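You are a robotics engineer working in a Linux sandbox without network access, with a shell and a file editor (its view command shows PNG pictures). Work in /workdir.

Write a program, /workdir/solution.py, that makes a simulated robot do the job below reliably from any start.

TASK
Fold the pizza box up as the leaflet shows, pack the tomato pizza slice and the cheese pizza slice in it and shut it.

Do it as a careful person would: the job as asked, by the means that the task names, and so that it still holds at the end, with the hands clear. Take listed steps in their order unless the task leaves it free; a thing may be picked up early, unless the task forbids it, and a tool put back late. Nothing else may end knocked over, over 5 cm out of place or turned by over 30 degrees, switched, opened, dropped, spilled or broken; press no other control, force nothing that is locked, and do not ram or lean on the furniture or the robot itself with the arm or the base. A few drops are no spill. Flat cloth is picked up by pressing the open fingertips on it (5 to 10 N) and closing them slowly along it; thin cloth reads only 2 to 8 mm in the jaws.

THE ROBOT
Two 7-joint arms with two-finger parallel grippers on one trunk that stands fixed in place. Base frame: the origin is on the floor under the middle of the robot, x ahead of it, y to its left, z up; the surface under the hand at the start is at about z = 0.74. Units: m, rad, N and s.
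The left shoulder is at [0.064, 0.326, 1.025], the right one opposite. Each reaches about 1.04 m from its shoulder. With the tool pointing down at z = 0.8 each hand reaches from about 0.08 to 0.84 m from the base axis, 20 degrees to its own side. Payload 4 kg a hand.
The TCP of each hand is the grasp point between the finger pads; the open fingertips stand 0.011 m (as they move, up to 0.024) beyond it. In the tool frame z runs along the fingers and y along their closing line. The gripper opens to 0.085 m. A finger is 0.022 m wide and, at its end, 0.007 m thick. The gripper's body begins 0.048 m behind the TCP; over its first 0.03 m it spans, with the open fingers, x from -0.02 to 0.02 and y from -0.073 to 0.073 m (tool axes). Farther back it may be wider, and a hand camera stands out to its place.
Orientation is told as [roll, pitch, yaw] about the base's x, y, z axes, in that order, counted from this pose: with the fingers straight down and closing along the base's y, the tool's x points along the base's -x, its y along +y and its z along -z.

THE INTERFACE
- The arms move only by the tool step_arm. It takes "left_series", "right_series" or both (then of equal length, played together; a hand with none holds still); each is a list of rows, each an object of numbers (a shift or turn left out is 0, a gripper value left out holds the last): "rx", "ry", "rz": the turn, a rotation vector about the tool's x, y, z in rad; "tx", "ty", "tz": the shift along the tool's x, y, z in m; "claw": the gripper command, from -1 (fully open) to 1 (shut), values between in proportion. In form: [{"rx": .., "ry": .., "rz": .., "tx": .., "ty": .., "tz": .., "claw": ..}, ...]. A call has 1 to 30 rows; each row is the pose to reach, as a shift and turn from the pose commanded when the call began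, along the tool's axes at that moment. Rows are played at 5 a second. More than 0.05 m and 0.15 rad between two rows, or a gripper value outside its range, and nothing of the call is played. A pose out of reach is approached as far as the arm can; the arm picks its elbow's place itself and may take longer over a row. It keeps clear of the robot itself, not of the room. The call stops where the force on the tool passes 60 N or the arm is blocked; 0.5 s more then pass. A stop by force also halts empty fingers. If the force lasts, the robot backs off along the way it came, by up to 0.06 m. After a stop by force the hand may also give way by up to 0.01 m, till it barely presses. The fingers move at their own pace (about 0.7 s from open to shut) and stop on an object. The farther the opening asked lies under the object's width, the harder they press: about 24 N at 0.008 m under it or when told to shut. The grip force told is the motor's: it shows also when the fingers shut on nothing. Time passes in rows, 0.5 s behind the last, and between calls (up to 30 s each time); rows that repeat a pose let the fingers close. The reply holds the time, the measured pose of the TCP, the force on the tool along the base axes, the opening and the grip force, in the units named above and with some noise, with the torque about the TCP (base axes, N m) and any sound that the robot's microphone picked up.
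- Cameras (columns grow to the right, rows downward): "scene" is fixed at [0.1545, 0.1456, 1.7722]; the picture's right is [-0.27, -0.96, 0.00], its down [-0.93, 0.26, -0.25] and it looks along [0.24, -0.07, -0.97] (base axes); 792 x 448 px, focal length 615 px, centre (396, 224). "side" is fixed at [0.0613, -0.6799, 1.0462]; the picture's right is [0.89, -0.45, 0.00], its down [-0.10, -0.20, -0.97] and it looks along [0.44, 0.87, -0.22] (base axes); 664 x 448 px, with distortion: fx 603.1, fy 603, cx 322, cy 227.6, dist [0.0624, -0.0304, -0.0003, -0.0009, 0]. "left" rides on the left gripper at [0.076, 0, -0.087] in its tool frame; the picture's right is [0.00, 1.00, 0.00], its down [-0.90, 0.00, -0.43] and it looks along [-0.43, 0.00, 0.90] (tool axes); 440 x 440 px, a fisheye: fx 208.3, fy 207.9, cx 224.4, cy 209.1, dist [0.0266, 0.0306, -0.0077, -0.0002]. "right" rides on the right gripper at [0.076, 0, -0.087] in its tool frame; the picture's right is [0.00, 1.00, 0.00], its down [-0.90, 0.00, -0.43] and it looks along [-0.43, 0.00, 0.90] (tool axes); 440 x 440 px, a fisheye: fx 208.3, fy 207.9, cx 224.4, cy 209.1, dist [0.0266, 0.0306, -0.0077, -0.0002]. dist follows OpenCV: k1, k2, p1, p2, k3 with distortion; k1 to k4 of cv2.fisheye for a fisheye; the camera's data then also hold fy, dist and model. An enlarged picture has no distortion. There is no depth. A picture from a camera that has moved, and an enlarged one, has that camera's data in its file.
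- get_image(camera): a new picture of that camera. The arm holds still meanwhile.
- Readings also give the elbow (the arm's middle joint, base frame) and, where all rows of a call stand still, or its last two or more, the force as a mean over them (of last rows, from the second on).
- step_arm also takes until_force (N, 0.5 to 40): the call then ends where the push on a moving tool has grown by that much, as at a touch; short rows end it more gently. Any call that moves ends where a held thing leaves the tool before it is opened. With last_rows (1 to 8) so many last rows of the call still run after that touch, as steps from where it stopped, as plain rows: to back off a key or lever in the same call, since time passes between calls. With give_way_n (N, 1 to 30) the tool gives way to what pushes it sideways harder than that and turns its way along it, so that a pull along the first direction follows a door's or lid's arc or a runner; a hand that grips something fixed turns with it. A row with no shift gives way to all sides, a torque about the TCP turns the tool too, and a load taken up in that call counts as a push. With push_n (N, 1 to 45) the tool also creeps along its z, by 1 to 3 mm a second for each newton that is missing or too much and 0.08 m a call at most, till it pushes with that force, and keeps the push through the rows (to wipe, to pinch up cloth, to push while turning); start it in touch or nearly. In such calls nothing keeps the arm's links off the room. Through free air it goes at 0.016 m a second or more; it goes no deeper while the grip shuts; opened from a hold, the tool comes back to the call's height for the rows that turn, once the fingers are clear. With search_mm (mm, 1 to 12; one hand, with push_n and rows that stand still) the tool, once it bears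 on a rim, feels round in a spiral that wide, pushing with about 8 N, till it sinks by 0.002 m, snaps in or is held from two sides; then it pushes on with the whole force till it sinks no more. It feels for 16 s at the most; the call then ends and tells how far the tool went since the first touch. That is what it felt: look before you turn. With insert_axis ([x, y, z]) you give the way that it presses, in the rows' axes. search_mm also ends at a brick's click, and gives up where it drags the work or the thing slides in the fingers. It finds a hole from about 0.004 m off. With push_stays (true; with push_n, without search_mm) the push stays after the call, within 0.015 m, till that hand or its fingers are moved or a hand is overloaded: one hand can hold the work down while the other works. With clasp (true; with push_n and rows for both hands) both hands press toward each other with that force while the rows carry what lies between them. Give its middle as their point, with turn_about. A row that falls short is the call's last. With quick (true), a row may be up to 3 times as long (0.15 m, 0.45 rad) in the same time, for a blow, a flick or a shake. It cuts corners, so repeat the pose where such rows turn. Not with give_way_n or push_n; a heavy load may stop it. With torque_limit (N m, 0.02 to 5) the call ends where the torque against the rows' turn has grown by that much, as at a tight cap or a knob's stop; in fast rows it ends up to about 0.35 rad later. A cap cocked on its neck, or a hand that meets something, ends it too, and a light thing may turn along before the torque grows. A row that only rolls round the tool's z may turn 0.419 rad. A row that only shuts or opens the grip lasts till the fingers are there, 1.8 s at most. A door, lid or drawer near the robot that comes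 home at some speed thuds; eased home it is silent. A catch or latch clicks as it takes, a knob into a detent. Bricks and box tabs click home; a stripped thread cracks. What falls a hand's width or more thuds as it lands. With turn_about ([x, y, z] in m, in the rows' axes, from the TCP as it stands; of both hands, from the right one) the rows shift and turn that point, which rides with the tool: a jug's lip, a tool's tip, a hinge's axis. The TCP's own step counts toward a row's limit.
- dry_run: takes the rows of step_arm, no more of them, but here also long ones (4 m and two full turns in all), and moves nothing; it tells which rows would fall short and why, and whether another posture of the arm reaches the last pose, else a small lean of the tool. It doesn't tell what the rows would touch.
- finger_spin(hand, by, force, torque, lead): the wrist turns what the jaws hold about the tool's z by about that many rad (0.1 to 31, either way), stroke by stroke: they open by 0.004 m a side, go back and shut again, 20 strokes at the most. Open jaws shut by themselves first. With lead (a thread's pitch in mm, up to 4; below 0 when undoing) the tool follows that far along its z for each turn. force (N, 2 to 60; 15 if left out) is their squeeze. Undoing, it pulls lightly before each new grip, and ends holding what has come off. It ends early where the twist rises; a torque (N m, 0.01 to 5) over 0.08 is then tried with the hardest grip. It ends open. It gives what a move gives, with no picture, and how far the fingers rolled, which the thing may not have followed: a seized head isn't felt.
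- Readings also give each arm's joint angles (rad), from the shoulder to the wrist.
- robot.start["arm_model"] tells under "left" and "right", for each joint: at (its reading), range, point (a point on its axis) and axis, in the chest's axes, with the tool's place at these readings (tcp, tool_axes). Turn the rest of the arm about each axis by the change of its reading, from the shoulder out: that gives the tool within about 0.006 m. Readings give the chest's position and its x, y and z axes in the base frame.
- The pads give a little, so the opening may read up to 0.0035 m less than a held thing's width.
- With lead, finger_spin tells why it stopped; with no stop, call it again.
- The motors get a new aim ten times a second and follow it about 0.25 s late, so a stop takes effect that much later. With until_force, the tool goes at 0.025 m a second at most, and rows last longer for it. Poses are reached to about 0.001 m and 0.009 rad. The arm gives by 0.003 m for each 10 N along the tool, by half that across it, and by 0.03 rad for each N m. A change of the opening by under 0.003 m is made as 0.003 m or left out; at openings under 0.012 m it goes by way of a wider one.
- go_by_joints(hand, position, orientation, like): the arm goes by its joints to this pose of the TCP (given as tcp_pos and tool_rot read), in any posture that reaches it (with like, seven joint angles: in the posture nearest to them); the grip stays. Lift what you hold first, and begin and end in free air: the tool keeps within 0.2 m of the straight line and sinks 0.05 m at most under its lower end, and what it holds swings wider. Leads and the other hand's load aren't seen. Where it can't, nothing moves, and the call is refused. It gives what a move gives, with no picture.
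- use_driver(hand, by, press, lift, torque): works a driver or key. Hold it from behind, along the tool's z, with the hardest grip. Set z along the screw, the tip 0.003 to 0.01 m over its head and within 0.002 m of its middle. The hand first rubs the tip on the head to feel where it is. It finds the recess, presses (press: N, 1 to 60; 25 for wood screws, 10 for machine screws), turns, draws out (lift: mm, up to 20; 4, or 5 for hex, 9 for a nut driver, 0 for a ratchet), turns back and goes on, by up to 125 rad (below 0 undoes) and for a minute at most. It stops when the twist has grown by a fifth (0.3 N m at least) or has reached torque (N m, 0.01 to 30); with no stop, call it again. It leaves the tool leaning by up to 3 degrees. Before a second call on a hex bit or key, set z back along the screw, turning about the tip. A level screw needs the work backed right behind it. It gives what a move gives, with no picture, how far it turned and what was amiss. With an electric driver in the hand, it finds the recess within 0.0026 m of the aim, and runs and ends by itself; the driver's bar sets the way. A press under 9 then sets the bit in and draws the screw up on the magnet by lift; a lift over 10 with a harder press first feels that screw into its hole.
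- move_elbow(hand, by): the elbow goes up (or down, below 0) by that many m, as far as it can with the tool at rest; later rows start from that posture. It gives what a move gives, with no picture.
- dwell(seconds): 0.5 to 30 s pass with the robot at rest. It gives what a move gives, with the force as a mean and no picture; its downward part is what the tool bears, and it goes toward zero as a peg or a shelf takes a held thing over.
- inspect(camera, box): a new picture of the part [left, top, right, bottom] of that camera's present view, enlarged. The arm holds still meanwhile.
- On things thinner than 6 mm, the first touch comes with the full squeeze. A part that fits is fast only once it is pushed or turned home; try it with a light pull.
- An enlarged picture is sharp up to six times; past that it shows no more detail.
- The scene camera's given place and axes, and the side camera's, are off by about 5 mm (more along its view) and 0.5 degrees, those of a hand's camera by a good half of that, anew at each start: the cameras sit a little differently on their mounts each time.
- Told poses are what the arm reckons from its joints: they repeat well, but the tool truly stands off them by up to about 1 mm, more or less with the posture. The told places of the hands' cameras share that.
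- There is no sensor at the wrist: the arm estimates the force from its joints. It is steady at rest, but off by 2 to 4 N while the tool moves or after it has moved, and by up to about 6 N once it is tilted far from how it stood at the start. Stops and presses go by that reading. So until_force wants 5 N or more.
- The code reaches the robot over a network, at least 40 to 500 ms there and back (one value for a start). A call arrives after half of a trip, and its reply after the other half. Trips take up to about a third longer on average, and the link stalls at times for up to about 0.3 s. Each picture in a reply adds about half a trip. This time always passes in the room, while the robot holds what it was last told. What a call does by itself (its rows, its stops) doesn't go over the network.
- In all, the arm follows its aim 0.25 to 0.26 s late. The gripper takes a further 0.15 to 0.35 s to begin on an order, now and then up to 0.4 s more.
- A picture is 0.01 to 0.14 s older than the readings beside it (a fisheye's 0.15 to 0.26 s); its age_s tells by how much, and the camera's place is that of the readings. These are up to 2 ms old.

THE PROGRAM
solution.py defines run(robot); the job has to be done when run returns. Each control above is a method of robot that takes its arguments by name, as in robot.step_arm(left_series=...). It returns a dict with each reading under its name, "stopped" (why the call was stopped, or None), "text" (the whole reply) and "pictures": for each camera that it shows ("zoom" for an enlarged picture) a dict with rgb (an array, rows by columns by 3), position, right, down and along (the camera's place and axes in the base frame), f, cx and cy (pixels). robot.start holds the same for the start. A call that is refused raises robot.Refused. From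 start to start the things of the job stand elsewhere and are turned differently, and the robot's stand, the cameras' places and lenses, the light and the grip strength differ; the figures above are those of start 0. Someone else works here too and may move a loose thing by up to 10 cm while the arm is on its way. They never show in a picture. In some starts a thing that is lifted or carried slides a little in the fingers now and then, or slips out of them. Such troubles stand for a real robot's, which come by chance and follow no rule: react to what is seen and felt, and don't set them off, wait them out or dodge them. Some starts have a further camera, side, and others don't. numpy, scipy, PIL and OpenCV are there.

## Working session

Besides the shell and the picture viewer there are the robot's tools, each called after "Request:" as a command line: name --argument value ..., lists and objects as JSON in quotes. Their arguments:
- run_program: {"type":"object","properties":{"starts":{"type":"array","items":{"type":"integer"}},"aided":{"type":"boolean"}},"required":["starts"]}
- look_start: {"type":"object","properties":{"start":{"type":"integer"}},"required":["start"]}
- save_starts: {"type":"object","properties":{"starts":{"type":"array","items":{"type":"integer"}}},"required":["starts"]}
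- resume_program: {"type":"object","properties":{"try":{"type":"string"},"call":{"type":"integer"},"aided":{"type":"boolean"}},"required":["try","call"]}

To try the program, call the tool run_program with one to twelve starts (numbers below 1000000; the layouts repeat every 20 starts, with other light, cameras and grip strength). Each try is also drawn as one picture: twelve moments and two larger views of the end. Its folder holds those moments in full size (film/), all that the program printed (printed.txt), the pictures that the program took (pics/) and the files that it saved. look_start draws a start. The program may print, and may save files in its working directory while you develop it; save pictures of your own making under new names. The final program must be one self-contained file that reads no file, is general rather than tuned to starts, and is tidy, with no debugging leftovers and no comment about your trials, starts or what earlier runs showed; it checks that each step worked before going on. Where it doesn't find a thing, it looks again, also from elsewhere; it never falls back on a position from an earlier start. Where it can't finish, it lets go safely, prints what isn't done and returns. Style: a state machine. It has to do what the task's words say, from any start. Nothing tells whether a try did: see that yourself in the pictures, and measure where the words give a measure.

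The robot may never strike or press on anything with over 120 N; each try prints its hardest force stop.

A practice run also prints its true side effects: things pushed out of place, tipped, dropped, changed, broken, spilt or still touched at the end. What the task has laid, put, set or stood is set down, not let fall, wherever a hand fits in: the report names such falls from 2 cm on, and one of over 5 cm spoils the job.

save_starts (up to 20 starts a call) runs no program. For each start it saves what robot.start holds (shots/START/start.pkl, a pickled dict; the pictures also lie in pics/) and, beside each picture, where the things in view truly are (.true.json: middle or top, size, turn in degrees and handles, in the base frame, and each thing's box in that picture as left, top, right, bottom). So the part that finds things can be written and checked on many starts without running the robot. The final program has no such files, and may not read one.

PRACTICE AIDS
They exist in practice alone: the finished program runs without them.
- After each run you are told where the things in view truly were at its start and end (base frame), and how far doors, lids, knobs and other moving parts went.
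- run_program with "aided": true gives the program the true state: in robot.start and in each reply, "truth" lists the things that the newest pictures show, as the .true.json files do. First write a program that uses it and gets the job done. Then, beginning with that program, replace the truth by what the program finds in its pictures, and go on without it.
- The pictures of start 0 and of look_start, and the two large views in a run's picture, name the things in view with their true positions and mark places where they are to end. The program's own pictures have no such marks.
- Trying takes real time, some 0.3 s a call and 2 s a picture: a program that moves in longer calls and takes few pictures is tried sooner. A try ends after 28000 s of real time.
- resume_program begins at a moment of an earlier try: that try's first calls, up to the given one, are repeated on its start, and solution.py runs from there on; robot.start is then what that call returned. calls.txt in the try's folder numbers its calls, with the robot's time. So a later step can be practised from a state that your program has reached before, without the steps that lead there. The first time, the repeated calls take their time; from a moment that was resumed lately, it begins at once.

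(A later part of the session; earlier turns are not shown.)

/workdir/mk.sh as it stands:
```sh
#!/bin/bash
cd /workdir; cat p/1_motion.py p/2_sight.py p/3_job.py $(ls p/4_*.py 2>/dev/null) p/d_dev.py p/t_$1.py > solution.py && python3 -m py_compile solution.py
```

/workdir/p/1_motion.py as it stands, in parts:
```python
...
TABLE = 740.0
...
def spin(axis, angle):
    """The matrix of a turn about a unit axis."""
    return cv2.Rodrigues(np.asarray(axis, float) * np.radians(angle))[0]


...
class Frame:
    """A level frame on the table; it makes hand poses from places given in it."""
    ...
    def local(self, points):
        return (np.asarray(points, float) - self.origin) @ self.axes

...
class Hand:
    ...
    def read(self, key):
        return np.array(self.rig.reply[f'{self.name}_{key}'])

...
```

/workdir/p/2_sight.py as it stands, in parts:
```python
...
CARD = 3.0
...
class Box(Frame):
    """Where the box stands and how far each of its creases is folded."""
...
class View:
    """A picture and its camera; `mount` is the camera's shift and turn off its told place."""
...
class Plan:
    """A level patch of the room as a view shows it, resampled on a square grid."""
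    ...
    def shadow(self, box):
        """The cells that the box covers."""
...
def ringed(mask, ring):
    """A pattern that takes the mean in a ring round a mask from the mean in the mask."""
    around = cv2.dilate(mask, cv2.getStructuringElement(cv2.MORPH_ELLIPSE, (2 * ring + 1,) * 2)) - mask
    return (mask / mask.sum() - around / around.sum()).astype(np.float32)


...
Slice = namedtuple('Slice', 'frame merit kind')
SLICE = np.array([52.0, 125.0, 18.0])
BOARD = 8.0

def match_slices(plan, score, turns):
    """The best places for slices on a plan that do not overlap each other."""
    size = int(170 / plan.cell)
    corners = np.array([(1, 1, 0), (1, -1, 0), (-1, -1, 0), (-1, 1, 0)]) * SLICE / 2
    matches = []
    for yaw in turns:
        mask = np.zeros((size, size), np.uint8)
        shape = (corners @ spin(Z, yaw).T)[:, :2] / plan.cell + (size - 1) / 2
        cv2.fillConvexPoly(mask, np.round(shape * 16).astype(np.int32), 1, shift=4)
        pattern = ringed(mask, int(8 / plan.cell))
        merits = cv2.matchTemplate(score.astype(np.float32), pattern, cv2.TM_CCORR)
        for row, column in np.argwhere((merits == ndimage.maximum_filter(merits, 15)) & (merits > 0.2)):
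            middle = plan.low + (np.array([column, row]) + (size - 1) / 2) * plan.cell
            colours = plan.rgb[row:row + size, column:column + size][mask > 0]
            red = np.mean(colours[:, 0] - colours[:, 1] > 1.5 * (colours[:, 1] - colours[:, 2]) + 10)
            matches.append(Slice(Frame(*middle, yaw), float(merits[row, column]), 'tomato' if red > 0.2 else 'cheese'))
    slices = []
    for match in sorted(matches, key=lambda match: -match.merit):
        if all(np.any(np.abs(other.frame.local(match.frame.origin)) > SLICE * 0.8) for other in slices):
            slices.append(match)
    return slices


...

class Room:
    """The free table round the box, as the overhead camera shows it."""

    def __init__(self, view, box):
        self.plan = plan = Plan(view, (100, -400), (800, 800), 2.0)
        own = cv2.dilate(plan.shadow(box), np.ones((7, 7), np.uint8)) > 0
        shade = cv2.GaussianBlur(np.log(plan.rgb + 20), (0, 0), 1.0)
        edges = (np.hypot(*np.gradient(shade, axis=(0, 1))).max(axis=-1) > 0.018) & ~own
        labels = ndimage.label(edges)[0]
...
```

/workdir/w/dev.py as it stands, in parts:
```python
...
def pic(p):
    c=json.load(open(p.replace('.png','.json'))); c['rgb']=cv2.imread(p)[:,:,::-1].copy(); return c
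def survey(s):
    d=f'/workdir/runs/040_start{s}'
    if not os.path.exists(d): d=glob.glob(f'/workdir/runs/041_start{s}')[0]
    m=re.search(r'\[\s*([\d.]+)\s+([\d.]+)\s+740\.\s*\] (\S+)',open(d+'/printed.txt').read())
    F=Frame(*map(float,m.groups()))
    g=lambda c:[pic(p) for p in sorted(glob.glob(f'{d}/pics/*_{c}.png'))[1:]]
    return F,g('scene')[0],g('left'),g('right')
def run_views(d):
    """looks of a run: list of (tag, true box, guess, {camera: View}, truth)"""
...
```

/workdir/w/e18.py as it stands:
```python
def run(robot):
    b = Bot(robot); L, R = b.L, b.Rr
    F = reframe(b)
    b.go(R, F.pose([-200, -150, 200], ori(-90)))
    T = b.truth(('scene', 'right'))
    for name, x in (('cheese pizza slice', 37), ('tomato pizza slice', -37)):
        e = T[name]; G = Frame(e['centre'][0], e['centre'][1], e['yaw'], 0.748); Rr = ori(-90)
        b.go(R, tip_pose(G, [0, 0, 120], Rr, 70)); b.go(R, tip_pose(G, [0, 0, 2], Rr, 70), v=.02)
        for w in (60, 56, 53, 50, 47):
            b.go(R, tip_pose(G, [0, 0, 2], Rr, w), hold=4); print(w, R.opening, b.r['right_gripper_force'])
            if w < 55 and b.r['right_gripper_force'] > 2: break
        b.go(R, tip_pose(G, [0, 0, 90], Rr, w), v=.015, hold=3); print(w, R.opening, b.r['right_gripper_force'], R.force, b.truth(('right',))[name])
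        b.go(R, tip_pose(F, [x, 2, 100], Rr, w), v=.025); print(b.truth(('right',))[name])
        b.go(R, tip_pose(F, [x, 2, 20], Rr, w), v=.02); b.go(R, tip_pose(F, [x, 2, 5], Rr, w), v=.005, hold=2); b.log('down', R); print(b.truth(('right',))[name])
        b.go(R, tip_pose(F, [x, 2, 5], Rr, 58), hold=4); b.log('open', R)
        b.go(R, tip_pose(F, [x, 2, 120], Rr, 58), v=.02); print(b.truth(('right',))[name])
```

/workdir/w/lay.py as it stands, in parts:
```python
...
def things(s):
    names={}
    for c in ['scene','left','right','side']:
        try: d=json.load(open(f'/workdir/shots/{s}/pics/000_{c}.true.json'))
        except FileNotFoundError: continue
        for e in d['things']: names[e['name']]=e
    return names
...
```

```bash
cd /workdir; python3 - <<'E'
s=open('p/2_sight.py').read()
i=s.index('def match_slices'); j=s.index('class Room')
s=s[:i]+'''def match_slices(plan, score, least):
    """The places where a slice fits a score best and is bright in red and mottled, none overlapping a better one."""
    size = int(170 / plan.cell)
    corners = np.array([(1, 1, 0), (1, -1, 0), (-1, -1, 0), (-1, 1, 0)]) * SLICE / 2
    matches = []
    for yaw in range(-90, 90, 3):
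        mask = np.zeros((size, size), np.uint8)
        shape = (corners @ spin(Z, yaw).T)[:, :2] / plan.cell + (size - 1) / 2
        cv2.fillConvexPoly(mask, np.round(shape * 16).astype(np.int32), 1, shift=4)
        pattern = ringed(mask, int(8 / plan.cell))
        merits = cv2.matchTemplate(score.astype(np.float32), pattern, cv2.TM_CCORR)
        for row, column in np.argwhere((merits == ndimage.maximum_filter(merits, 15)) & (merits > least)):
            patch = plan.rgb[row:row + size, column:column + size] + 10
            red, green, blue = patch[ndimage.binary_erosion(mask, iterations=int(6 / plan.cell))].T
            bright = np.median(red) / np.median(patch[pattern < 0, 0])
            mottle = np.std(np.log(red / blue))
            tomato = np.mean(red / green > 1.15 * green / blue)
            middle = plan.low + (np.array([column, row]) + (size - 1) / 2) * plan.cell
            matches.append(Slice(Frame(*middle, yaw), float(merits[row, column]), (bright, mottle, tomato)))
    slices = []
    for match in sorted(matches, key=lambda match: -match.merit):
        if all(np.any(np.abs(other.frame.local(match.frame.origin)) > SLICE * 0.8) for other in slices):
            slices.append(match)
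    return slices


def loose_slices(view, box, middle, reach, cell):
    """The slices that lie outside the box within reach of a place: they are warmer in colour than their ground."""
    plan = Plan(view, np.subtract(middle, reach), np.add(middle, reach), cell, TABLE + BOARD + SLICE[2] * 0.6)
    red, _, blue = np.moveaxis(plan.rgb + 10, -1, 0)
    warmth = np.log(red / blue)
    pale = np.percentile(warmth[red > np.percentile(red, 60)], 25)
    return match_slices(plan, np.interp(warmth - pale, [0.1, 0.3], [0, 1]) * (1 - plan.shadow(box)), 0.45)


def packed_slices(view, box):
    """The slices that lie in the tray: they are brighter than its floor."""
    plan = Plan(view, box.origin[:2] - 150, box.origin[:2] + 150, 1.5, TABLE + CARD + SLICE[2] * 0.8)
    slices = match_slices(plan, np.log(plan.rgb[..., 0] + 10), 0.15)
    return [found for found in slices if np.abs(box.local(found.frame.origin)[:2]).max() < 65]


'''+s[j:]
open('p/2_sight.py','w').write(s)
E
cd w; cat > v9.py <<'E'
from dev import *
import time,lay
def rep(sl,n):
    out=[]
    for x in sl[:5]:
        d=[(np.linalg.norm(x.frame.origin[:2]-np.array(n[k+' pizza slice']['centre'][:2])*1000),k[0]) for k in('tomato','cheese')]
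        out.append(f"{min(d)[1] if min(d)[0]<25 else 'X'} {x.merit:.2f} {np.array(x.kind)}")
    return ' | '.join(out)
for s in range(12):
    F,sc,Ls,Rs=survey(s); n=lay.things(s); b=Box(*F.origin[:2],F.yaw); t=time.time()
    print(s,'S',rep(loose_slices(View(sc,np.zeros(9)),b,(450,-50),400,3.0),n))
    print('  W',rep(loose_slices(View(Rs[2],np.zeros(9)),b,(450,-150),300,2.0),n))
f=sorted(glob.glob('/workdir/runs/038_start1/pics/*right.png'))
b=Box(410,117,0)
for x in (f[-1],f[-5]): print([(np.array(s.kind),round(s.merit,2)) for s in packed_slices(View(pic(x),np.zeros(9)),b)])
for L in run_views('/workdir/runs/041_start4')[-2:]: print([(np.array(s.kind),round(s.merit,2)) for s in packed_slices(L['views']['right'],L['true'])])
E
python3 v9.py
```

```text
0 S t 0.93 [1.1  0.14 0.43] | c 0.89 [1.13 0.09 0.  ] | X 0.59 [0.75 0.22 0.  ] | X 0.51 [0.82 0.16 0.  ] | X 0.48 [0.78 0.24 0.  ]
  W t 0.85 [1.04 0.2  0.28] | c 0.65 [1.17 0.13 0.  ] | X 0.64 [1.01 0.19 0.  ] | X 0.52 [0.76 0.13 0.  ]
1 S c 0.81 [1.11 0.13 0.  ] | t 0.80 [1.06 0.2  0.27] | X 0.55 [0.81 0.22 0.  ]
  W t 0.86 [1.09 0.2  0.3 ] | c 0.80 [1.07 0.15 0.  ] | X 0.53 [1.05 0.1  0.01]
2 S c 0.89 [1.   0.11 0.  ] | t 0.88 [0.98 0.13 0.03] | X 0.54 [0.93 0.28 0.  ] | X 0.49 [0.96 0.32 0.  ]
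  W c 0.88 [1.17 0.09 0.  ] | t 0.81 [1.17 0.26 0.28]
3 S t 0.88 [1.07 0.1  0.35] | c 0.87 [1.13 0.05 0.  ] | X 0.60 [0.76 0.21 0.  ] | X 0.48 [0.82 0.13 0.  ] | X 0.46 [0.81 0.12 0.  ]
  W t 0.88 [1.1  0.16 0.39] | c 0.83 [1.27 0.12 0.  ]
4 S t 0.93 [1.09 0.1  0.6 ] | c 0.91 [1.1  0.07 0.  ] | X 0.63 [0.75 0.23 0.  ] | X 0.55 [0.79 0.27 0.  ] | X 0.49 [0.81 0.07 0.9 ]
  W c 0.87 [1.15 0.1  0.  ] | t 0.70 [1.17 0.19 0.49]
5 S c 0.92 [1.09 0.07 0.  ] | t 0.91 [1.05 0.15 0.26] | X 0.72 [1.2  0.05 0.  ] | X 0.52 [0.81 0.27 0.  ] | X 0.46 [1.02 0.05 0.  ]
  W c 0.81 [1.09 0.11 0.  ] | X 0.55 [1.04 0.09 0.  ]
6 S t 0.87 [1.06 0.14 0.32] | c 0.84 [1.14 0.1  0.  ] | X 0.64 [0.73 0.23 0.  ] | X 0.53 [0.78 0.27 0.  ] | X 0.48 [1.24 0.1  0.  ]
  W t 0.86 [1.08 0.22 0.32] | c 0.67 [1.22 0.17 0.  ]
7 S c 0.94 [1.14 0.07 0.  ] | t 0.94 [1.07 0.14 0.44] | X 0.64 [0.73 0.21 0.  ] | X 0.56 [0.74 0.26 0.  ] | X 0.46 [1.18 0.11 0.05]
  W c 0.88 [1.16 0.09 0.  ] | t 0.86 [1.09 0.23 0.29]
8 S t 0.89 [1.11 0.1  0.37] | c 0.88 [1.14 0.08 0.  ] | X 0.57 [0.72 0.2  0.  ]
  W t 0.84 [1.15 0.25 0.35] | c 0.83 [1.18 0.1  0.  ]
9 S t 0.83 [0.99 0.11 0.05] | c 0.77 [1.  0.1 0. ] | X 0.61 [0.81 0.26 0.  ] | X 0.50 [1.18 0.15 0.11] | X 0.49 [0.83 0.3  0.  ]
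  W t 0.90 [1.04 0.2  0.25] | c 0.79 [1.11 0.15 0.  ] | X 0.48 [0.75 0.11 0.  ]
10 S t 0.84 [1.07 0.11 0.48] | c 0.83 [1.12 0.08 0.  ] | X 0.59 [0.77 0.23 0.  ] | X 0.52 [0.77 0.24 0.  ] | X 0.50 [0.81 0.13 0.  ]
  W c 0.87 [1.16 0.09 0.  ] | t 0.86 [1.17 0.21 0.36]
11 S c 0.92 [1.12 0.1  0.  ] | t 0.91 [1.08 0.21 0.35] | X 0.50 [0.78 0.12 0.  ] | X 0.48 [1.14 0.13 0.  ] | X 0.46 [1.26 0.12 0.  ]
  W c 0.88 [1.11 0.1  0.  ] | t 0.66 [1.34 0.25 0.29]
[(array([2.31, 0.22, 0.38]), 0.71), (array([1.86, 0.14, 0.  ]), 0.52)]
[(array([1.83, 0.12, 0.  ]), 0.45), (array([1.52, 0.02, 0.  ]), 0.25)]
[(array([1.41, 0.03, 0.  ]), 0.27), (array([1.33, 0.02, 0.  ]), 0.25)]
[(array([1.35, 0.03, 0.  ]), 0.26), (array([1.29, 0.01, 0.  ]), 0.25)]
```

```bash
cd /workdir; cat mk.sh; ls p w runs | head -120; cat p/1_motion.py
```

```text
#!/bin/bash
cd /workdir; cat p/1_motion.py p/2_sight.py p/3_job.py $(ls p/4_*.py 2>/dev/null) p/d_dev.py p/t_$1.py > solution.py && python3 -m py_compile solution.py
p:
1_motion.py
2_sight.py
3_job.py
d_dev.py
t_a.py
t_survey.py

runs:
002_start0
003_start1
004_start1
005_start1
006_start1
007_start1
008_start1
009_start1
010_start1
011_start1
012_start1
013_start1
014_start1
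015_start1
016_start1
017_start1
018_start1
019_start1
020_start1
021_start1
022_start1
023_start1
024_start1
025_start1
026_start1
027_start1
028_start1
029_start1
030_start1
031_start1
032_start1
033_start1
034_start1
035_start1
036_start1
037_start1
038_start1
039_start1
040_start0
040_start1
040_start10
040_start11
040_start2
040_start3
040_start4
040_start5
040_start6
040_start7
040_start8
040_start9
041_start4

w:
a.png
all0.png
all1.png
b.png
dev.py
e1.py
e10.py
e11.py
e12.py
e13.py
e14.py
e15.py
e16.py
e17.py
e18.py
e19.py
e2.py
e3.py
e4.py
e5.py
e6.py
e7.py
e8.py
e9.py
fake.py
geo.py
k1.py
k2.py
lay.py
lib.py
m1.py
m2.py
mont.py
st.py
t1.py
t2.py
util.py
v1.py
v2.py
v3.py
v4.py
v5.py
v6.py
v7.py
v8.py
v9.py
"""Fold a pizza box, pack two slices in it and shut it.

Lengths are in mm and angles in degrees. The box frame has its origin on the table under the middle
of the base panel, +Y toward the lid and +X toward the side that is farther from the robot.
"""
import re
from collections import namedtuple
from enum import Enum

import cv2
import numpy as np
from scipy import ndimage
from scipy.spatial.transform import Rotation

X, Y, Z = np.eye(3)
TABLE = 740.0
DOWN = np.diag([-1.0, 1.0, -1.0])


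class Trouble(Exception):
    """A step did not go as planned."""


def cos(angle):
    return np.cos(np.radians(angle))


def sin(angle):
    return np.sin(np.radians(angle))


def spin(axis, angle):
    """The matrix of a turn about a unit axis."""
    return cv2.Rodrigues(np.asarray(axis, float) * np.radians(angle))[0]


def rotvec(matrix):
    return Rotation.from_matrix(matrix).as_rotvec()


def unit(vector):
    return vector / np.linalg.norm(vector)


def tool(camera, lean_x=0.0, lean_y=0.0):
    """Tool axes with the fingers down, the camera toward an azimuth and the wrist leaning toward +X and +Y."""
    up = unit(np.array([np.tan(np.radians(lean_x)), np.tan(np.radians(lean_y)), 1.0]))
    axis = np.cross(Z, up)
    lean = Rotation.from_rotvec(axis / np.sinc(np.arccos(up[2]) / np.pi)).as_matrix()
    return lean @ spin(Z, camera - 180) @ DOWN


def tip_length(opening):
    """How far the fingertips stand beyond the TCP."""
    return np.interp(opening, [0, 10, 20, 30, 40, 50, 60, 70, 85],
                     [23.8, 24.3, 24.3, 23.7, 22.5, 20.9, 18.7, 16.0, 10.9])


Aim = namedtuple('Aim', 'point axes opening')


def shifted(aim, shift):
    return aim._replace(point=aim.point + shift)


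class Frame:
    """A level frame on the table; it makes hand poses from places given in it."""

    def __init__(self, x, y, yaw, z=TABLE):
        self.origin = np.array([x, y, z], float)
        self.yaw = yaw
        self.axes = spin(Z, yaw)

    def world(self, points):
        return np.asarray(points, float) @ self.axes.T + self.origin

    def local(self, points):
        return (np.asarray(points, float) - self.origin) @ self.axes

    def tips(self, point, axes, opening):
        """The middle between the two fingertips at a point."""
        return Aim(self.world(point - axes[:, 2] * tip_length(opening)), self.axes @ axes, opening)

    def pad(self, point, axes, opening, side):
        """The inner tip edge of the finger that lies toward `side` at a point."""
        toward = axes[:, 1] * np.sign(axes[:, 1] @ side)
        return self.tips(point - toward * opening / 2, axes, opening)


ROBOT = Frame(0, 0, 0)


# ---------------------------------------------------------------- moving the arms

class Hand:
    """One hand: its last command and its readings."""

    def __init__(self, rig, name):
        self.rig, self.name = rig, name
        self.aim = Aim(self.point, self.axes, min(85.0, self.opening))

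    def read(self, key):
        return np.array(self.rig.reply[f'{self.name}_{key}'])

    @property
    def point(self):
        return self.read('tcp_pos') * 1000

    @property
    def axes(self):
        return Rotation.from_euler('xyz', self.read('tool_rot')).as_matrix() @ DOWN

    @property
    def opening(self):
        return float(self.read('opening')) * 1000

    @property
    def give(self):
        """How far the hand has been pushed off its commanded place."""
        return self.point - self.aim.point

    def go(self, *way, **options):
        return self.rig.move({self: way}, **options)

    def grip(self, opening):
        self.go(self.aim._replace(opening=opening), rest=4)


def split(start, way, step, turn):
    """Rows from a start through the aims of a way, none longer than step and turn."""
    rows = []
    for aim in way:
        shift, twist = aim.point - start.point, rotvec(start.axes.T @ aim.axes)
        count = int(np.ceil(max(np.linalg.norm(shift) / step, np.linalg.norm(twist) / np.radians(turn), 1e-6)))
        for part in np.arange(1, count + 1) / count:
            axes = start.axes @ Rotation.from_rotvec(twist * part).as_matrix()
            rows.append(Aim(start.point + shift * part, axes, aim.opening))
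        start = aim
    return rows


class Rig:
    """Both arms, moved through lists of aims."""

    def __init__(self, robot):
        self.robot, self.reply = robot, robot.start
        self.left, self.right = self.hands = Hand(self, 'left'), Hand(self, 'right')
        self.clicks = 0

    def call(self, name, **arguments):
        try:
            self.reply = getattr(self.robot, name)(**arguments)
        except self.robot.Refused as refusal:
            raise Trouble(f'{name} was refused: {refusal}') from None
        self.clicks += str(self.reply.get('heard', '')).count('click')
        return self.reply['stopped']

    def dwell(self, seconds):
        self.call('dwell', seconds=seconds)

    def send(self, rows, **options):
        """Play one call of rows and return why it stopped, if it did."""
        for hand, aims in rows.items():
            series = options[f'{hand.name}_series'] = []
            for aim in aims:
                shift = (aim.point - hand.aim.point) @ hand.aim.axes / 1000
                twist = rotvec(hand.aim.axes.T @ aim.axes)
                claw = np.clip(1 - aim.opening / 42.5, -1, 1)
                series.append(dict(zip(('tx', 'ty', 'tz', 'rx', 'ry', 'rz', 'claw'),
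                                       map(float, (*shift, *twist, claw)))))
        stopped = self.call('step_arm', **options)
        for hand, aims in rows.items():
            hand.aim = aims[-1]
        short = [hand for hand in rows if np.linalg.norm(hand.give) > 30
                 or np.linalg.norm(rotvec(hand.aim.axes.T @ hand.axes)) > 0.12]
        for hand in self.hands if stopped else short:
            hand.aim = Aim(hand.point, hand.axes, hand.aim.opening)
        if short and not stopped:
            raise Trouble(f'the {short[0].name} hand fell short of its pose')
        return stopped

    def move(self, ways, step=40.0, turn=7.5, rest=0, carrying=False, **options):
        """Move the hands along their ways together; tell whether a touch ended the move early.

        Card that springs off a finger stops a call like a dropped load, and a stop relaxes both arms.
        Unless something is being carried, the idle hand then takes up its press again and the move goes on.
        """
        rows = {hand: split(hand.aim, way, step, turn) for hand, way in ways.items()}
        idle = {hand: hand.aim for hand in self.hands if hand not in ways}
        count = max(map(len, rows.values())) + rest
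        rows = {hand: aims + aims[-1:] * (count - len(aims)) for hand, aims in rows.items()}
        while any(rows.values()):
            stopped = self.send({hand: aims[:30] for hand, aims in rows.items()}, **options)
            if not stopped:
                rows = {hand: aims[30:] for hand, aims in rows.items()}
                continue
            if 'left the tool' not in stopped and 'until_force' in options:
                return True
            if 'left the tool' not in stopped or carrying:
                raise Trouble(stopped)
            for hand, aim in idle.items():
                if np.linalg.norm(aim.point - hand.aim.point) > 2:
                    self.send({hand: split(hand.aim, [aim], 6, turn)})
            row = re.search(r'row (\d+)', stopped)
            rows = {hand: aims[min(int(row.group(1)) if row else 30, len(aims)) - 1:] for hand, aims in rows.items()}
            leads = {hand: split(hand.aim, aims[:1], step, turn) for hand, aims in rows.items()}
            count = max(map(len, leads.values()))
            rows = {hand: leads[hand] + aims[:1] * (count - len(leads[hand])) + aims[1:]
                    for hand, aims in rows.items()}
        return False

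    def swing(self, hand, aim, posture):
        """Go to an aim by the joints, in the posture nearest to the given one."""
        orientation = Rotation.from_matrix(aim.axes @ DOWN).as_euler('xyz')
        self.call('go_by_joints', hand=hand.name, position=(aim.point / 1000).tolist(),
                  orientation=orientation.tolist(), like=list(posture))
        hand.aim = aim._replace(opening=hand.aim.opening)
```

```bash
cd /workdir; cat p/2_sight.py
```

```text
# ---------------------------------------------------------------- the box

CARD = 3.0
Panel = namedtuple('Panel', 'parent outward hinge outline')


def across(half):
    """An outline made of a half and its mirror image."""
    return half + [(-x, y) for x, y in reversed(half)]


def blank():
    """The panels of the flat blank, parents first; each folds up about a crease at `hinge` along `outward`."""
    panels = {
        'base': Panel(None, None, 0, across([(81.5, -86.5), (81.5, 86.5)])),
        'front wall': Panel('base', -Y, 86.5, across([(82.7, -86.5), (82.7, -134.6)])),
        'wall top': Panel('front wall', -Y, 134.6, across([(82.7, -134.6), (82.7, -141.2)])),
        'inner wall': Panel('wall top', -Y, 141.2, across([(78.5, -141.2), (75.5, -186.7), (62, -186.7),
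                                                            (60, -189.7), (30, -189.7), (28, -186.7)])),
        'back wall': Panel('base', Y, 86.5, across([(81.5, 86.5), (81.5, 134.6)])),
        'lid': Panel('back wall', Y, 134.6, across([(77.2, 134.6), (77.2, 298)])),
        'flap': Panel('lid', Y, 298, across([(72, 298), (60, 337.6)])),
    }
    for name, sign in (('far', 1), ('near', -1)):
        def side(*corners):
            return [(sign * x, y) for x, y in corners]
        panels[f'{name} side'] = Panel('base', sign * X, 81.5, side(
            (81.5, -83.2), (129.5, -83.2), (129.5, 83.2), (81.5, 83.2)))
        panels[f'{name} front ear'] = Panel(f'{name} side', -Y, 83.2, side(
            (84.5, -83.2), (84.5, -142.6), (117.7, -142.6), (127.8, -122.6), (127.8, -83.2)))
        panels[f'{name} back ear'] = Panel(f'{name} side', Y, 83.2, side(
            (84.5, 83.2), (84.5, 139.1), (117.5, 139.1), (127.8, 118.3), (127.8, 83.2)))
        panels[f'{name} wing'] = Panel('lid', sign * X, 77.2, side(
            (77.2, 140), (99, 154), (117, 185), (117, 276.3), (77.2, 291.3)))
    return panels


PANELS = blank()
NAMES = list(PANELS)


def rim_samples(spacing=6.0):
    """Points round both faces of every panel, each with its panel's number and the direction of its edge."""
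    samples = []
    for number, panel in enumerate(PANELS.values()):
        corners = np.array([(x, y, 0.0) for x, y in panel.outline])
        for start, end in zip(corners, np.roll(corners, -1, axis=0)):
            count = int(np.ceil(np.linalg.norm(end - start) / spacing))
            for step in range(count):
                for face in (0, CARD):
                    point = start + (end - start) * step / count + Z * face
                    samples.append((number, point, unit(end - start), step > 0))
    return map(np.array, zip(*samples))


OWNER, RIM, TANGENT, OFF_CORNER = rim_samples()


class Box(Frame):
    """Where the box stands and how far each of its creases is folded."""

    def __init__(self, x, y, yaw, folds=None):
        super().__init__(x, y, yaw)
        self.pose = np.array([x, y, yaw], float)
        self.folds = {name: 0.0 for name in NAMES[1:]} | (folds or {})

    def folded(self, folds):
        return Box(*self.pose, self.folds | folds)

    def placements(self):
        """For each panel the turn and shift that take it from the flat blank to where it is in the room."""
        placed = {'base': (self.axes, self.origin)}
        for name, angle in self.folds.items():
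            panel = PANELS[name]
            turn = spin(np.cross(panel.outward, Z), angle)
            crease = panel.outward * panel.hinge + Z * CARD / 2
            outer_turn, outer_shift = placed[panel.parent]
            placed[name] = outer_turn @ turn, outer_turn @ (crease - turn @ crease) + outer_shift
        return [np.array(parts) for parts in zip(*placed.values())]

    def rim(self, nudge=0.0):
        turns, shifts = self.placements()
        return np.einsum('nij,nj->ni', turns[OWNER], RIM + TANGENT * nudge) + shifts[OWNER]


# ---------------------------------------------------------------- seeing

class View:
    """A picture and its camera; `mount` is the camera's shift and turn off its told place."""

    def __init__(self, picture, mount):
        self.picture, self.mount = picture, mount
        self.position = np.array(picture['position']) * 1000
        self.axes = np.column_stack([picture[key] for key in ('right', 'down', 'along')])
        self.rgb = cv2.GaussianBlur(np.asarray(picture['rgb'], np.float32), (0, 0), 0.7)

    def project(self, points):
        picture = self.picture
        local = ((points - self.position - self.mount[6:]) @ self.axes - self.mount[:3]) @ spin(self.mount[3:6], 1)
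        flat = local[..., :2] / np.maximum(local[..., 2:], 1.0)
        if picture.get('model') == 'fisheye':
            radius = np.linalg.norm(flat, axis=-1, keepdims=True) + 1e-9
            angle = np.arctan(radius)
            flat = flat / radius * angle * np.polyval([*picture['dist'][::-1], 1], angle ** 2)
        return flat * [picture['f'], picture.get('fy', picture['f'])] + [picture['cx'], picture['cy']]

    def colours(self, pixels):
        pixels = pixels.astype(np.float32)
        return cv2.remap(self.rgb, pixels[..., 0], pixels[..., 1], cv2.INTER_LINEAR)


def tan(rgb):
    """How yellow a colour is, whatever its brightness: about 0.2 for card and 0 for the table."""
    return (rgb[..., 1] - rgb[..., 2]) / (rgb[..., 1] + rgb[..., 2] + 10)


def outline(view, box, zoom=3):
    """The rim samples that lie on the box's outline in a view, their pixels and the outward normals there."""
    pixels = view.project(box.rim())
    height, width = view.rgb.shape[:2]
    mask = np.zeros((height * zoom, width * zoom), np.uint8)
    for number in range(len(NAMES)):
        bottom, top = (np.round(pixels[OWNER == number][face::2] * zoom).astype(np.int32) for face in (0, 1))
        for face in (bottom, top, np.vstack([bottom, bottom[:1], top[:1], top[::-1]])):
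            cv2.fillPoly(mask, [face], 1)

    def covered(places):
        return ndimage.map_coordinates(mask, places.T[::-1] * zoom, order=0, cval=1) > 0

    along = view.project(box.rim(1.0)) - pixels
    length = np.linalg.norm(along, axis=1, keepdims=True) + 1e-9
    normals = along[:, ::-1] * [1, -1] / length
    normals[covered(pixels + normals * 2)] *= -1
    free = OFF_CORNER & covered(pixels - normals * 2)
    for gap in (0.6, 2, 4):
        free &= ~covered(pixels + normals * gap)
    return np.flatnonzero(free), pixels[free], normals[free]


def card_edges(view, pixels, normals, reach):
    """How far along its normal each pixel is from where card ends, and whether such an edge was seen at all."""
    steps = np.arange(-reach - 2, reach + 2.1, 0.5)
    colours = view.colours(pixels[:, None] + normals[:, None] * steps[:, None])
    yellow, brightness = colours[..., 1] - colours[..., 2], colours[..., 1]
    drop = (yellow[:, 2:-6] - yellow[:, 6:-2]) / (brightness[:, :-8] + 10)
    clean = ((tan(colours[:, :-8]) > 0.09) & (tan(colours[:, 8:]) < 0.6 * tan(colours[:, :-8]))
             & (brightness[:, 8:] > 0.45 * brightness[:, :-8]))
    best = np.argmax(drop * clean * (1 - 0.4 * np.abs(steps[4:-4]) / reach), axis=1)
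    near = np.clip(best[:, None] + np.arange(-3, 4), 0, drop.shape[1] - 1)
    weights = np.maximum(np.take_along_axis(yellow[:, 2:-6] - yellow[:, 6:-2], near, 1), 1e-3) ** 2
    rows = np.arange(len(best))
    return np.average(steps[4:-4][near], axis=1, weights=weights), clean[rows, best] & (drop[rows, best] > 0.07)


def fit(box, views, slack=None, mounts=(), reaches=(14, 10, 7, 5, 3, 3)):
    """Fit the box's outline to the card's edges in the views.

    The folds named in `slack` may change by about so many degrees, and the given camera mounts are fitted too.
    Gives the box and the share of its outline that lies on an edge.
    """
    slack = slack or {}
    expected = np.concatenate([box.pose, [box.folds[name] for name in slack], *mounts])
    spread = np.concatenate([[50, 50, 20], list(slack.values()), np.tile([3, 3, 6, 0.3, 0.3, 0.3, 0.5, 0.5, 0.5], len(mounts))])

    def build(values):
        for mount, new in zip(mounts, values[3 + len(slack):].reshape(-1, 9)):
            mount[:] = new
        return Box(*values[:3], box.folds | dict(zip(slack, values[3:])))

    values = expected.copy()
    for reach in reaches:
        found, total = [], 0
        for view in views:
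            samples, pixels, normals = outline(view, build(values))
            if len(samples):
                offsets, seen = card_edges(view, pixels, normals, reach)
                found.append((view, samples[seen], (pixels + normals * offsets[:, None])[seen], normals[seen]))
                total += len(samples)

        def misses(values):
            rim = build(values).rim()
            return np.concatenate([np.sum((view.project(rim[samples]) - edges) * normals, axis=1)
                                   for view, samples, edges, normals in found] + [[]])

        first = misses(values)
        slopes = np.column_stack([(misses(values + step) - first) / 0.01 for step in np.eye(len(values)) * 0.01])
        change = np.zeros(len(values))
        for scale in np.linspace(reach / 2, reach / 5, 5):
            weighted = slopes.T / (1 + ((first + slopes @ change) / scale) ** 2) / 2
            change = -np.linalg.solve(weighted @ slopes + np.diag(spread ** -2.0),
                                      weighted @ first + (values - expected) / spread ** 2)
        values = values + change
    share = np.sum(np.abs(misses(values)) < 1.2) / max(total, 1)
    return build(values), share


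def fit_fold(box, views, name, slack):
    """Fit the box when one of its folds may stand at any angle."""
    fits = [fit(box.folded({name: angle}), views, slack | {name: 25}) for angle in (box.folds[name], 0, 40, 75, 110)]
    return max(fits, key=lambda pair: pair[1])


def ear_angle(views, box, name):
    """The angle at which an ear's free edges show best; a folded ear is darker than the card behind it."""
    own = (OWNER == NAMES.index(name)) & OFF_CORNER & (np.abs(RIM[:, 0]) > 90) & (np.abs(RIM[:, 1]) > 90)
    angles, contrasts = np.arange(-60, 130, 2), []
    for angle in angles:
        guess = box.folded({name: angle})
        edge, middle = guess.rim()[own], guess.rim()[OWNER == NAMES.index(name)].mean(axis=0)
        contrast = 0
        for view in views:
            pixels = view.project(edge)
            normals = (view.project(guess.rim(1.0)[own]) - pixels)[:, ::-1] * [1, -1]
            normals *= np.sign(np.sum(normals * (pixels - view.project(middle)), axis=1, keepdims=True))
            normals *= 2 / (np.linalg.norm(normals, axis=1, keepdims=True) + 1e-9)
            inner, outer = view.colours(np.stack([pixels - normals, pixels + normals]))
            step = np.log((outer[:, 2] + 10) / (inner[:, 2] + 10))
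            contrast += np.mean(np.clip(step, -0.3, 0.3) * (tan(inner) > 0.1))
        contrasts.append(contrast)
    return angles[np.argmax(contrasts)], max(contrasts)


class Plan:
    """A level patch of the room as a view shows it, resampled on a square grid."""

    def __init__(self, view, low, high, cell, z=TABLE):
        self.view, self.low, self.cell, self.z = view, np.array(low, float), cell, z
        x, y = np.meshgrid(*(np.arange(a, b, cell) for a, b in zip(low, high)))
        self.rgb = view.colours(view.project(np.stack([x, y, np.full_like(x, z)], axis=-1)))

    def cells(self, points):
        """Where points appear on the grid, as columns and rows."""
        rays = points - self.view.position
        seen = self.view.position + rays * ((self.z - self.view.position[2]) / rays[..., 2:])
        return (seen[..., :2] - self.low) / self.cell

    def shadow(self, box):
        """The cells that the box covers."""
        mask = np.zeros(self.rgb.shape[:2], np.uint8)
        cells = np.round(self.cells(box.rim())).astype(np.int32)
        for number in range(len(NAMES)):
            cv2.fillConvexPoly(mask, cv2.convexHull(cells[OWNER == number]), 1)
        return mask


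def ringed(mask, ring):
    """A pattern that takes the mean in a ring round a mask from the mean in the mask."""
    around = cv2.dilate(mask, cv2.getStructuringElement(cv2.MORPH_ELLIPSE, (2 * ring + 1,) * 2)) - mask
    return (mask / mask.sum() - around / around.sum()).astype(np.float32)


def search_box(view, box):
    """Look all over the table for a box that is folded like the given one."""
    plan = Plan(view, (0, -500), (900, 900), 4.0)
    score = np.interp(tan(plan.rgb), [0.08, 0.14, 0.34, 0.42], [0, 1, 1, 0]).astype(np.float32)
    found = []
    for yaw in range(-180, 180, 4):
        pattern = ringed(plan.shadow(Box(*box.origin[:2], yaw, box.folds)), 4)
        left, top, width, height = cv2.boundingRect(np.uint8(pattern != 0))
        merits = cv2.matchTemplate(score, pattern[top:top + height, left:left + width], cv2.TM_CCORR)
        _, merit, _, place = cv2.minMaxLoc(merits)
        found.append((merit, Box(*(box.origin[:2] + np.subtract(place, (left, top)) * plan.cell), yaw, box.folds)))
    return max(found, key=lambda pair: pair[0])[1]


Slice = namedtuple('Slice', 'frame merit kind')
SLICE = np.array([52.0, 125.0, 18.0])
BOARD = 8.0


def match_slices(plan, score, least):
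    """The places where a slice fits a score best and is bright in red and mottled, none overlapping a better one."""
    size = int(170 / plan.cell)
    corners = np.array([(1, 1, 0), (1, -1, 0), (-1, -1, 0), (-1, 1, 0)]) * SLICE / 2
    matches = []
    for yaw in range(-90, 90, 3):
        mask = np.zeros((size, size), np.uint8)
        shape = (corners @ spin(Z, yaw).T)[:, :2] / plan.cell + (size - 1) / 2
        cv2.fillConvexPoly(mask, np.round(shape * 16).astype(np.int32), 1, shift=4)
        pattern = ringed(mask, int(8 / plan.cell))
        merits = cv2.matchTemplate(score.astype(np.float32), pattern, cv2.TM_CCORR)
        for row, column in np.argwhere((merits == ndimage.maximum_filter(merits, 15)) & (merits > least)):
            patch = plan.rgb[row:row + size, column:column + size] + 10
            red, green, blue = patch[ndimage.binary_erosion(mask, iterations=int(6 / plan.cell))].T
            bright = np.median(red) / np.median(patch[pattern < 0, 0])
            mottle = np.std(np.log(red / blue))
            tomato = np.mean(red / green > 1.15 * green / blue)
            middle = plan.low + (np.array([column, row]) + (size - 1) / 2) * plan.cell
            matches.append(Slice(Frame(*middle, yaw), float(merits[row, column]), (bright, mottle, tomato)))
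    slices = []
    for match in sorted(matches, key=lambda match: -match.merit):
        if all(np.any(np.abs(other.frame.local(match.frame.origin)) > SLICE * 0.8) for other in slices):
            slices.append(match)
    return slices


def loose_slices(view, box, middle, reach, cell):
    """The slices that lie outside the box within reach of a place: they are warmer in colour than their ground."""
    plan = Plan(view, np.subtract(middle, reach), np.add(middle, reach), cell, TABLE + BOARD + SLICE[2] * 0.6)
    red, _, blue = np.moveaxis(plan.rgb + 10, -1, 0)
    warmth = np.log(red / blue)
    pale = np.percentile(warmth[red > np.percentile(red, 60)], 25)
    return match_slices(plan, np.interp(warmth - pale, [0.1, 0.3], [0, 1]) * (1 - plan.shadow(box)), 0.45)


def packed_slices(view, box):
    """The slices that lie in the tray: they are brighter than its floor."""
    plan = Plan(view, box.origin[:2] - 150, box.origin[:2] + 150, 1.5, TABLE + CARD + SLICE[2] * 0.8)
    slices = match_slices(plan, np.log(plan.rgb[..., 0] + 10), 0.15)
    return [found for found in slices if np.abs(box.local(found.frame.origin)[:2]).max() < 65]


class Room:
    """The free table round the box, as the overhead camera shows it."""

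    def __init__(self, view, box):
        self.plan = plan = Plan(view, (100, -400), (800, 800), 2.0)
        own = cv2.dilate(plan.shadow(box), np.ones((7, 7), np.uint8)) > 0
        shade = cv2.GaussianBlur(np.log(plan.rgb + 20), (0, 0), 1.0)
        edges = (np.hypot(*np.gradient(shade, axis=(0, 1))).max(axis=-1) > 0.018) & ~own
        labels = ndimage.label(edges)[0]
        taken = edges & (np.bincount(labels.ravel())[labels] > 40)

        # Food lies on a white board, which can be lost in the glare of the table.
        food = ndimage.binary_opening((plan.rgb[..., 0] > 1.45 * plan.rgb[..., 2]) & ~own, iterations=8)
        ahead = np.arange(own.shape[1]) * plan.cell + plan.low[0] < box.origin[0]
        crossed = ndimage.maximum_filter1d(taken, 7, axis=1).sum(axis=0) / (~own).sum(axis=0)
        brink = np.flatnonzero(ahead & (crossed > 0.85)).max(initial=3) - 3
        food[:, :brink + 10] = False
        taken |= ndimage.distance_transform_edt(~food) * plan.cell < 14
        taken[:, :brink] = True
        self.clearance = ndimage.distance_transform_edt(~taken) * plan.cell

    def crowding(self, poses, footprint, margin):
        """For each pose (x, y, yaw), how badly the points of a footprint crowd other things."""
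        x, y, yaw = np.moveaxis(poses[..., None], -2, 0)
        places = np.stack([y + sin(yaw) * footprint[:, 0] + cos(yaw) * footprint[:, 1] - self.plan.low[1],
                           x + cos(yaw) * footprint[:, 0] - sin(yaw) * footprint[:, 1] - self.plan.low[0]])
        gaps = ndimage.map_coordinates(self.clearance, places / self.plan.cell, order=1)
        return np.sum(np.maximum(1 - gaps / margin, 0) ** 2, axis=-1)

    def best_place(self, footprint, awkwardness):
        """The pose at which a footprint has room and the arms reach well."""
        poses = np.stack(np.meshgrid(np.arange(370, 500, 5.0), np.arange(40, 280, 5.0), np.arange(-14, 15, 2.0)),
                         axis=-1).reshape(-1, 3)
        costs = self.crowding(poses, footprint, 14) + [awkwardness(Frame(*pose)) for pose in poses]
        return poses[np.argmin(costs)]

    def best_way(self, start, goal, footprint):
        """Poses that take a footprint from a start to a goal with the least crowding."""
        swerves = np.stack(np.meshgrid(*[np.arange(-45, 46, 15.0)] * 2, np.arange(-9, 10, 4.5)), axis=-1).reshape(-1, 3)
        parts = np.linspace(0, 1, 13)[1:, None]
        ways = start + (goal - start) * parts + swerves[:, None] * 4 * parts * (1 - parts)
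        costs = self.crowding(ways, footprint, 10).sum(axis=1) + np.sum((swerves / [30, 30, 6]) ** 2, axis=1)
        return ways[np.argmin(costs)]


def footprint(*corners):
    """Points round a polygon."""
    corners = np.array(corners, float)
    return np.vstack([np.linspace(start, end, int(np.linalg.norm(end - start) / 8) + 1, endpoint=False)
                      for start, end in zip(corners, np.roll(corners, -1, axis=0))])
```

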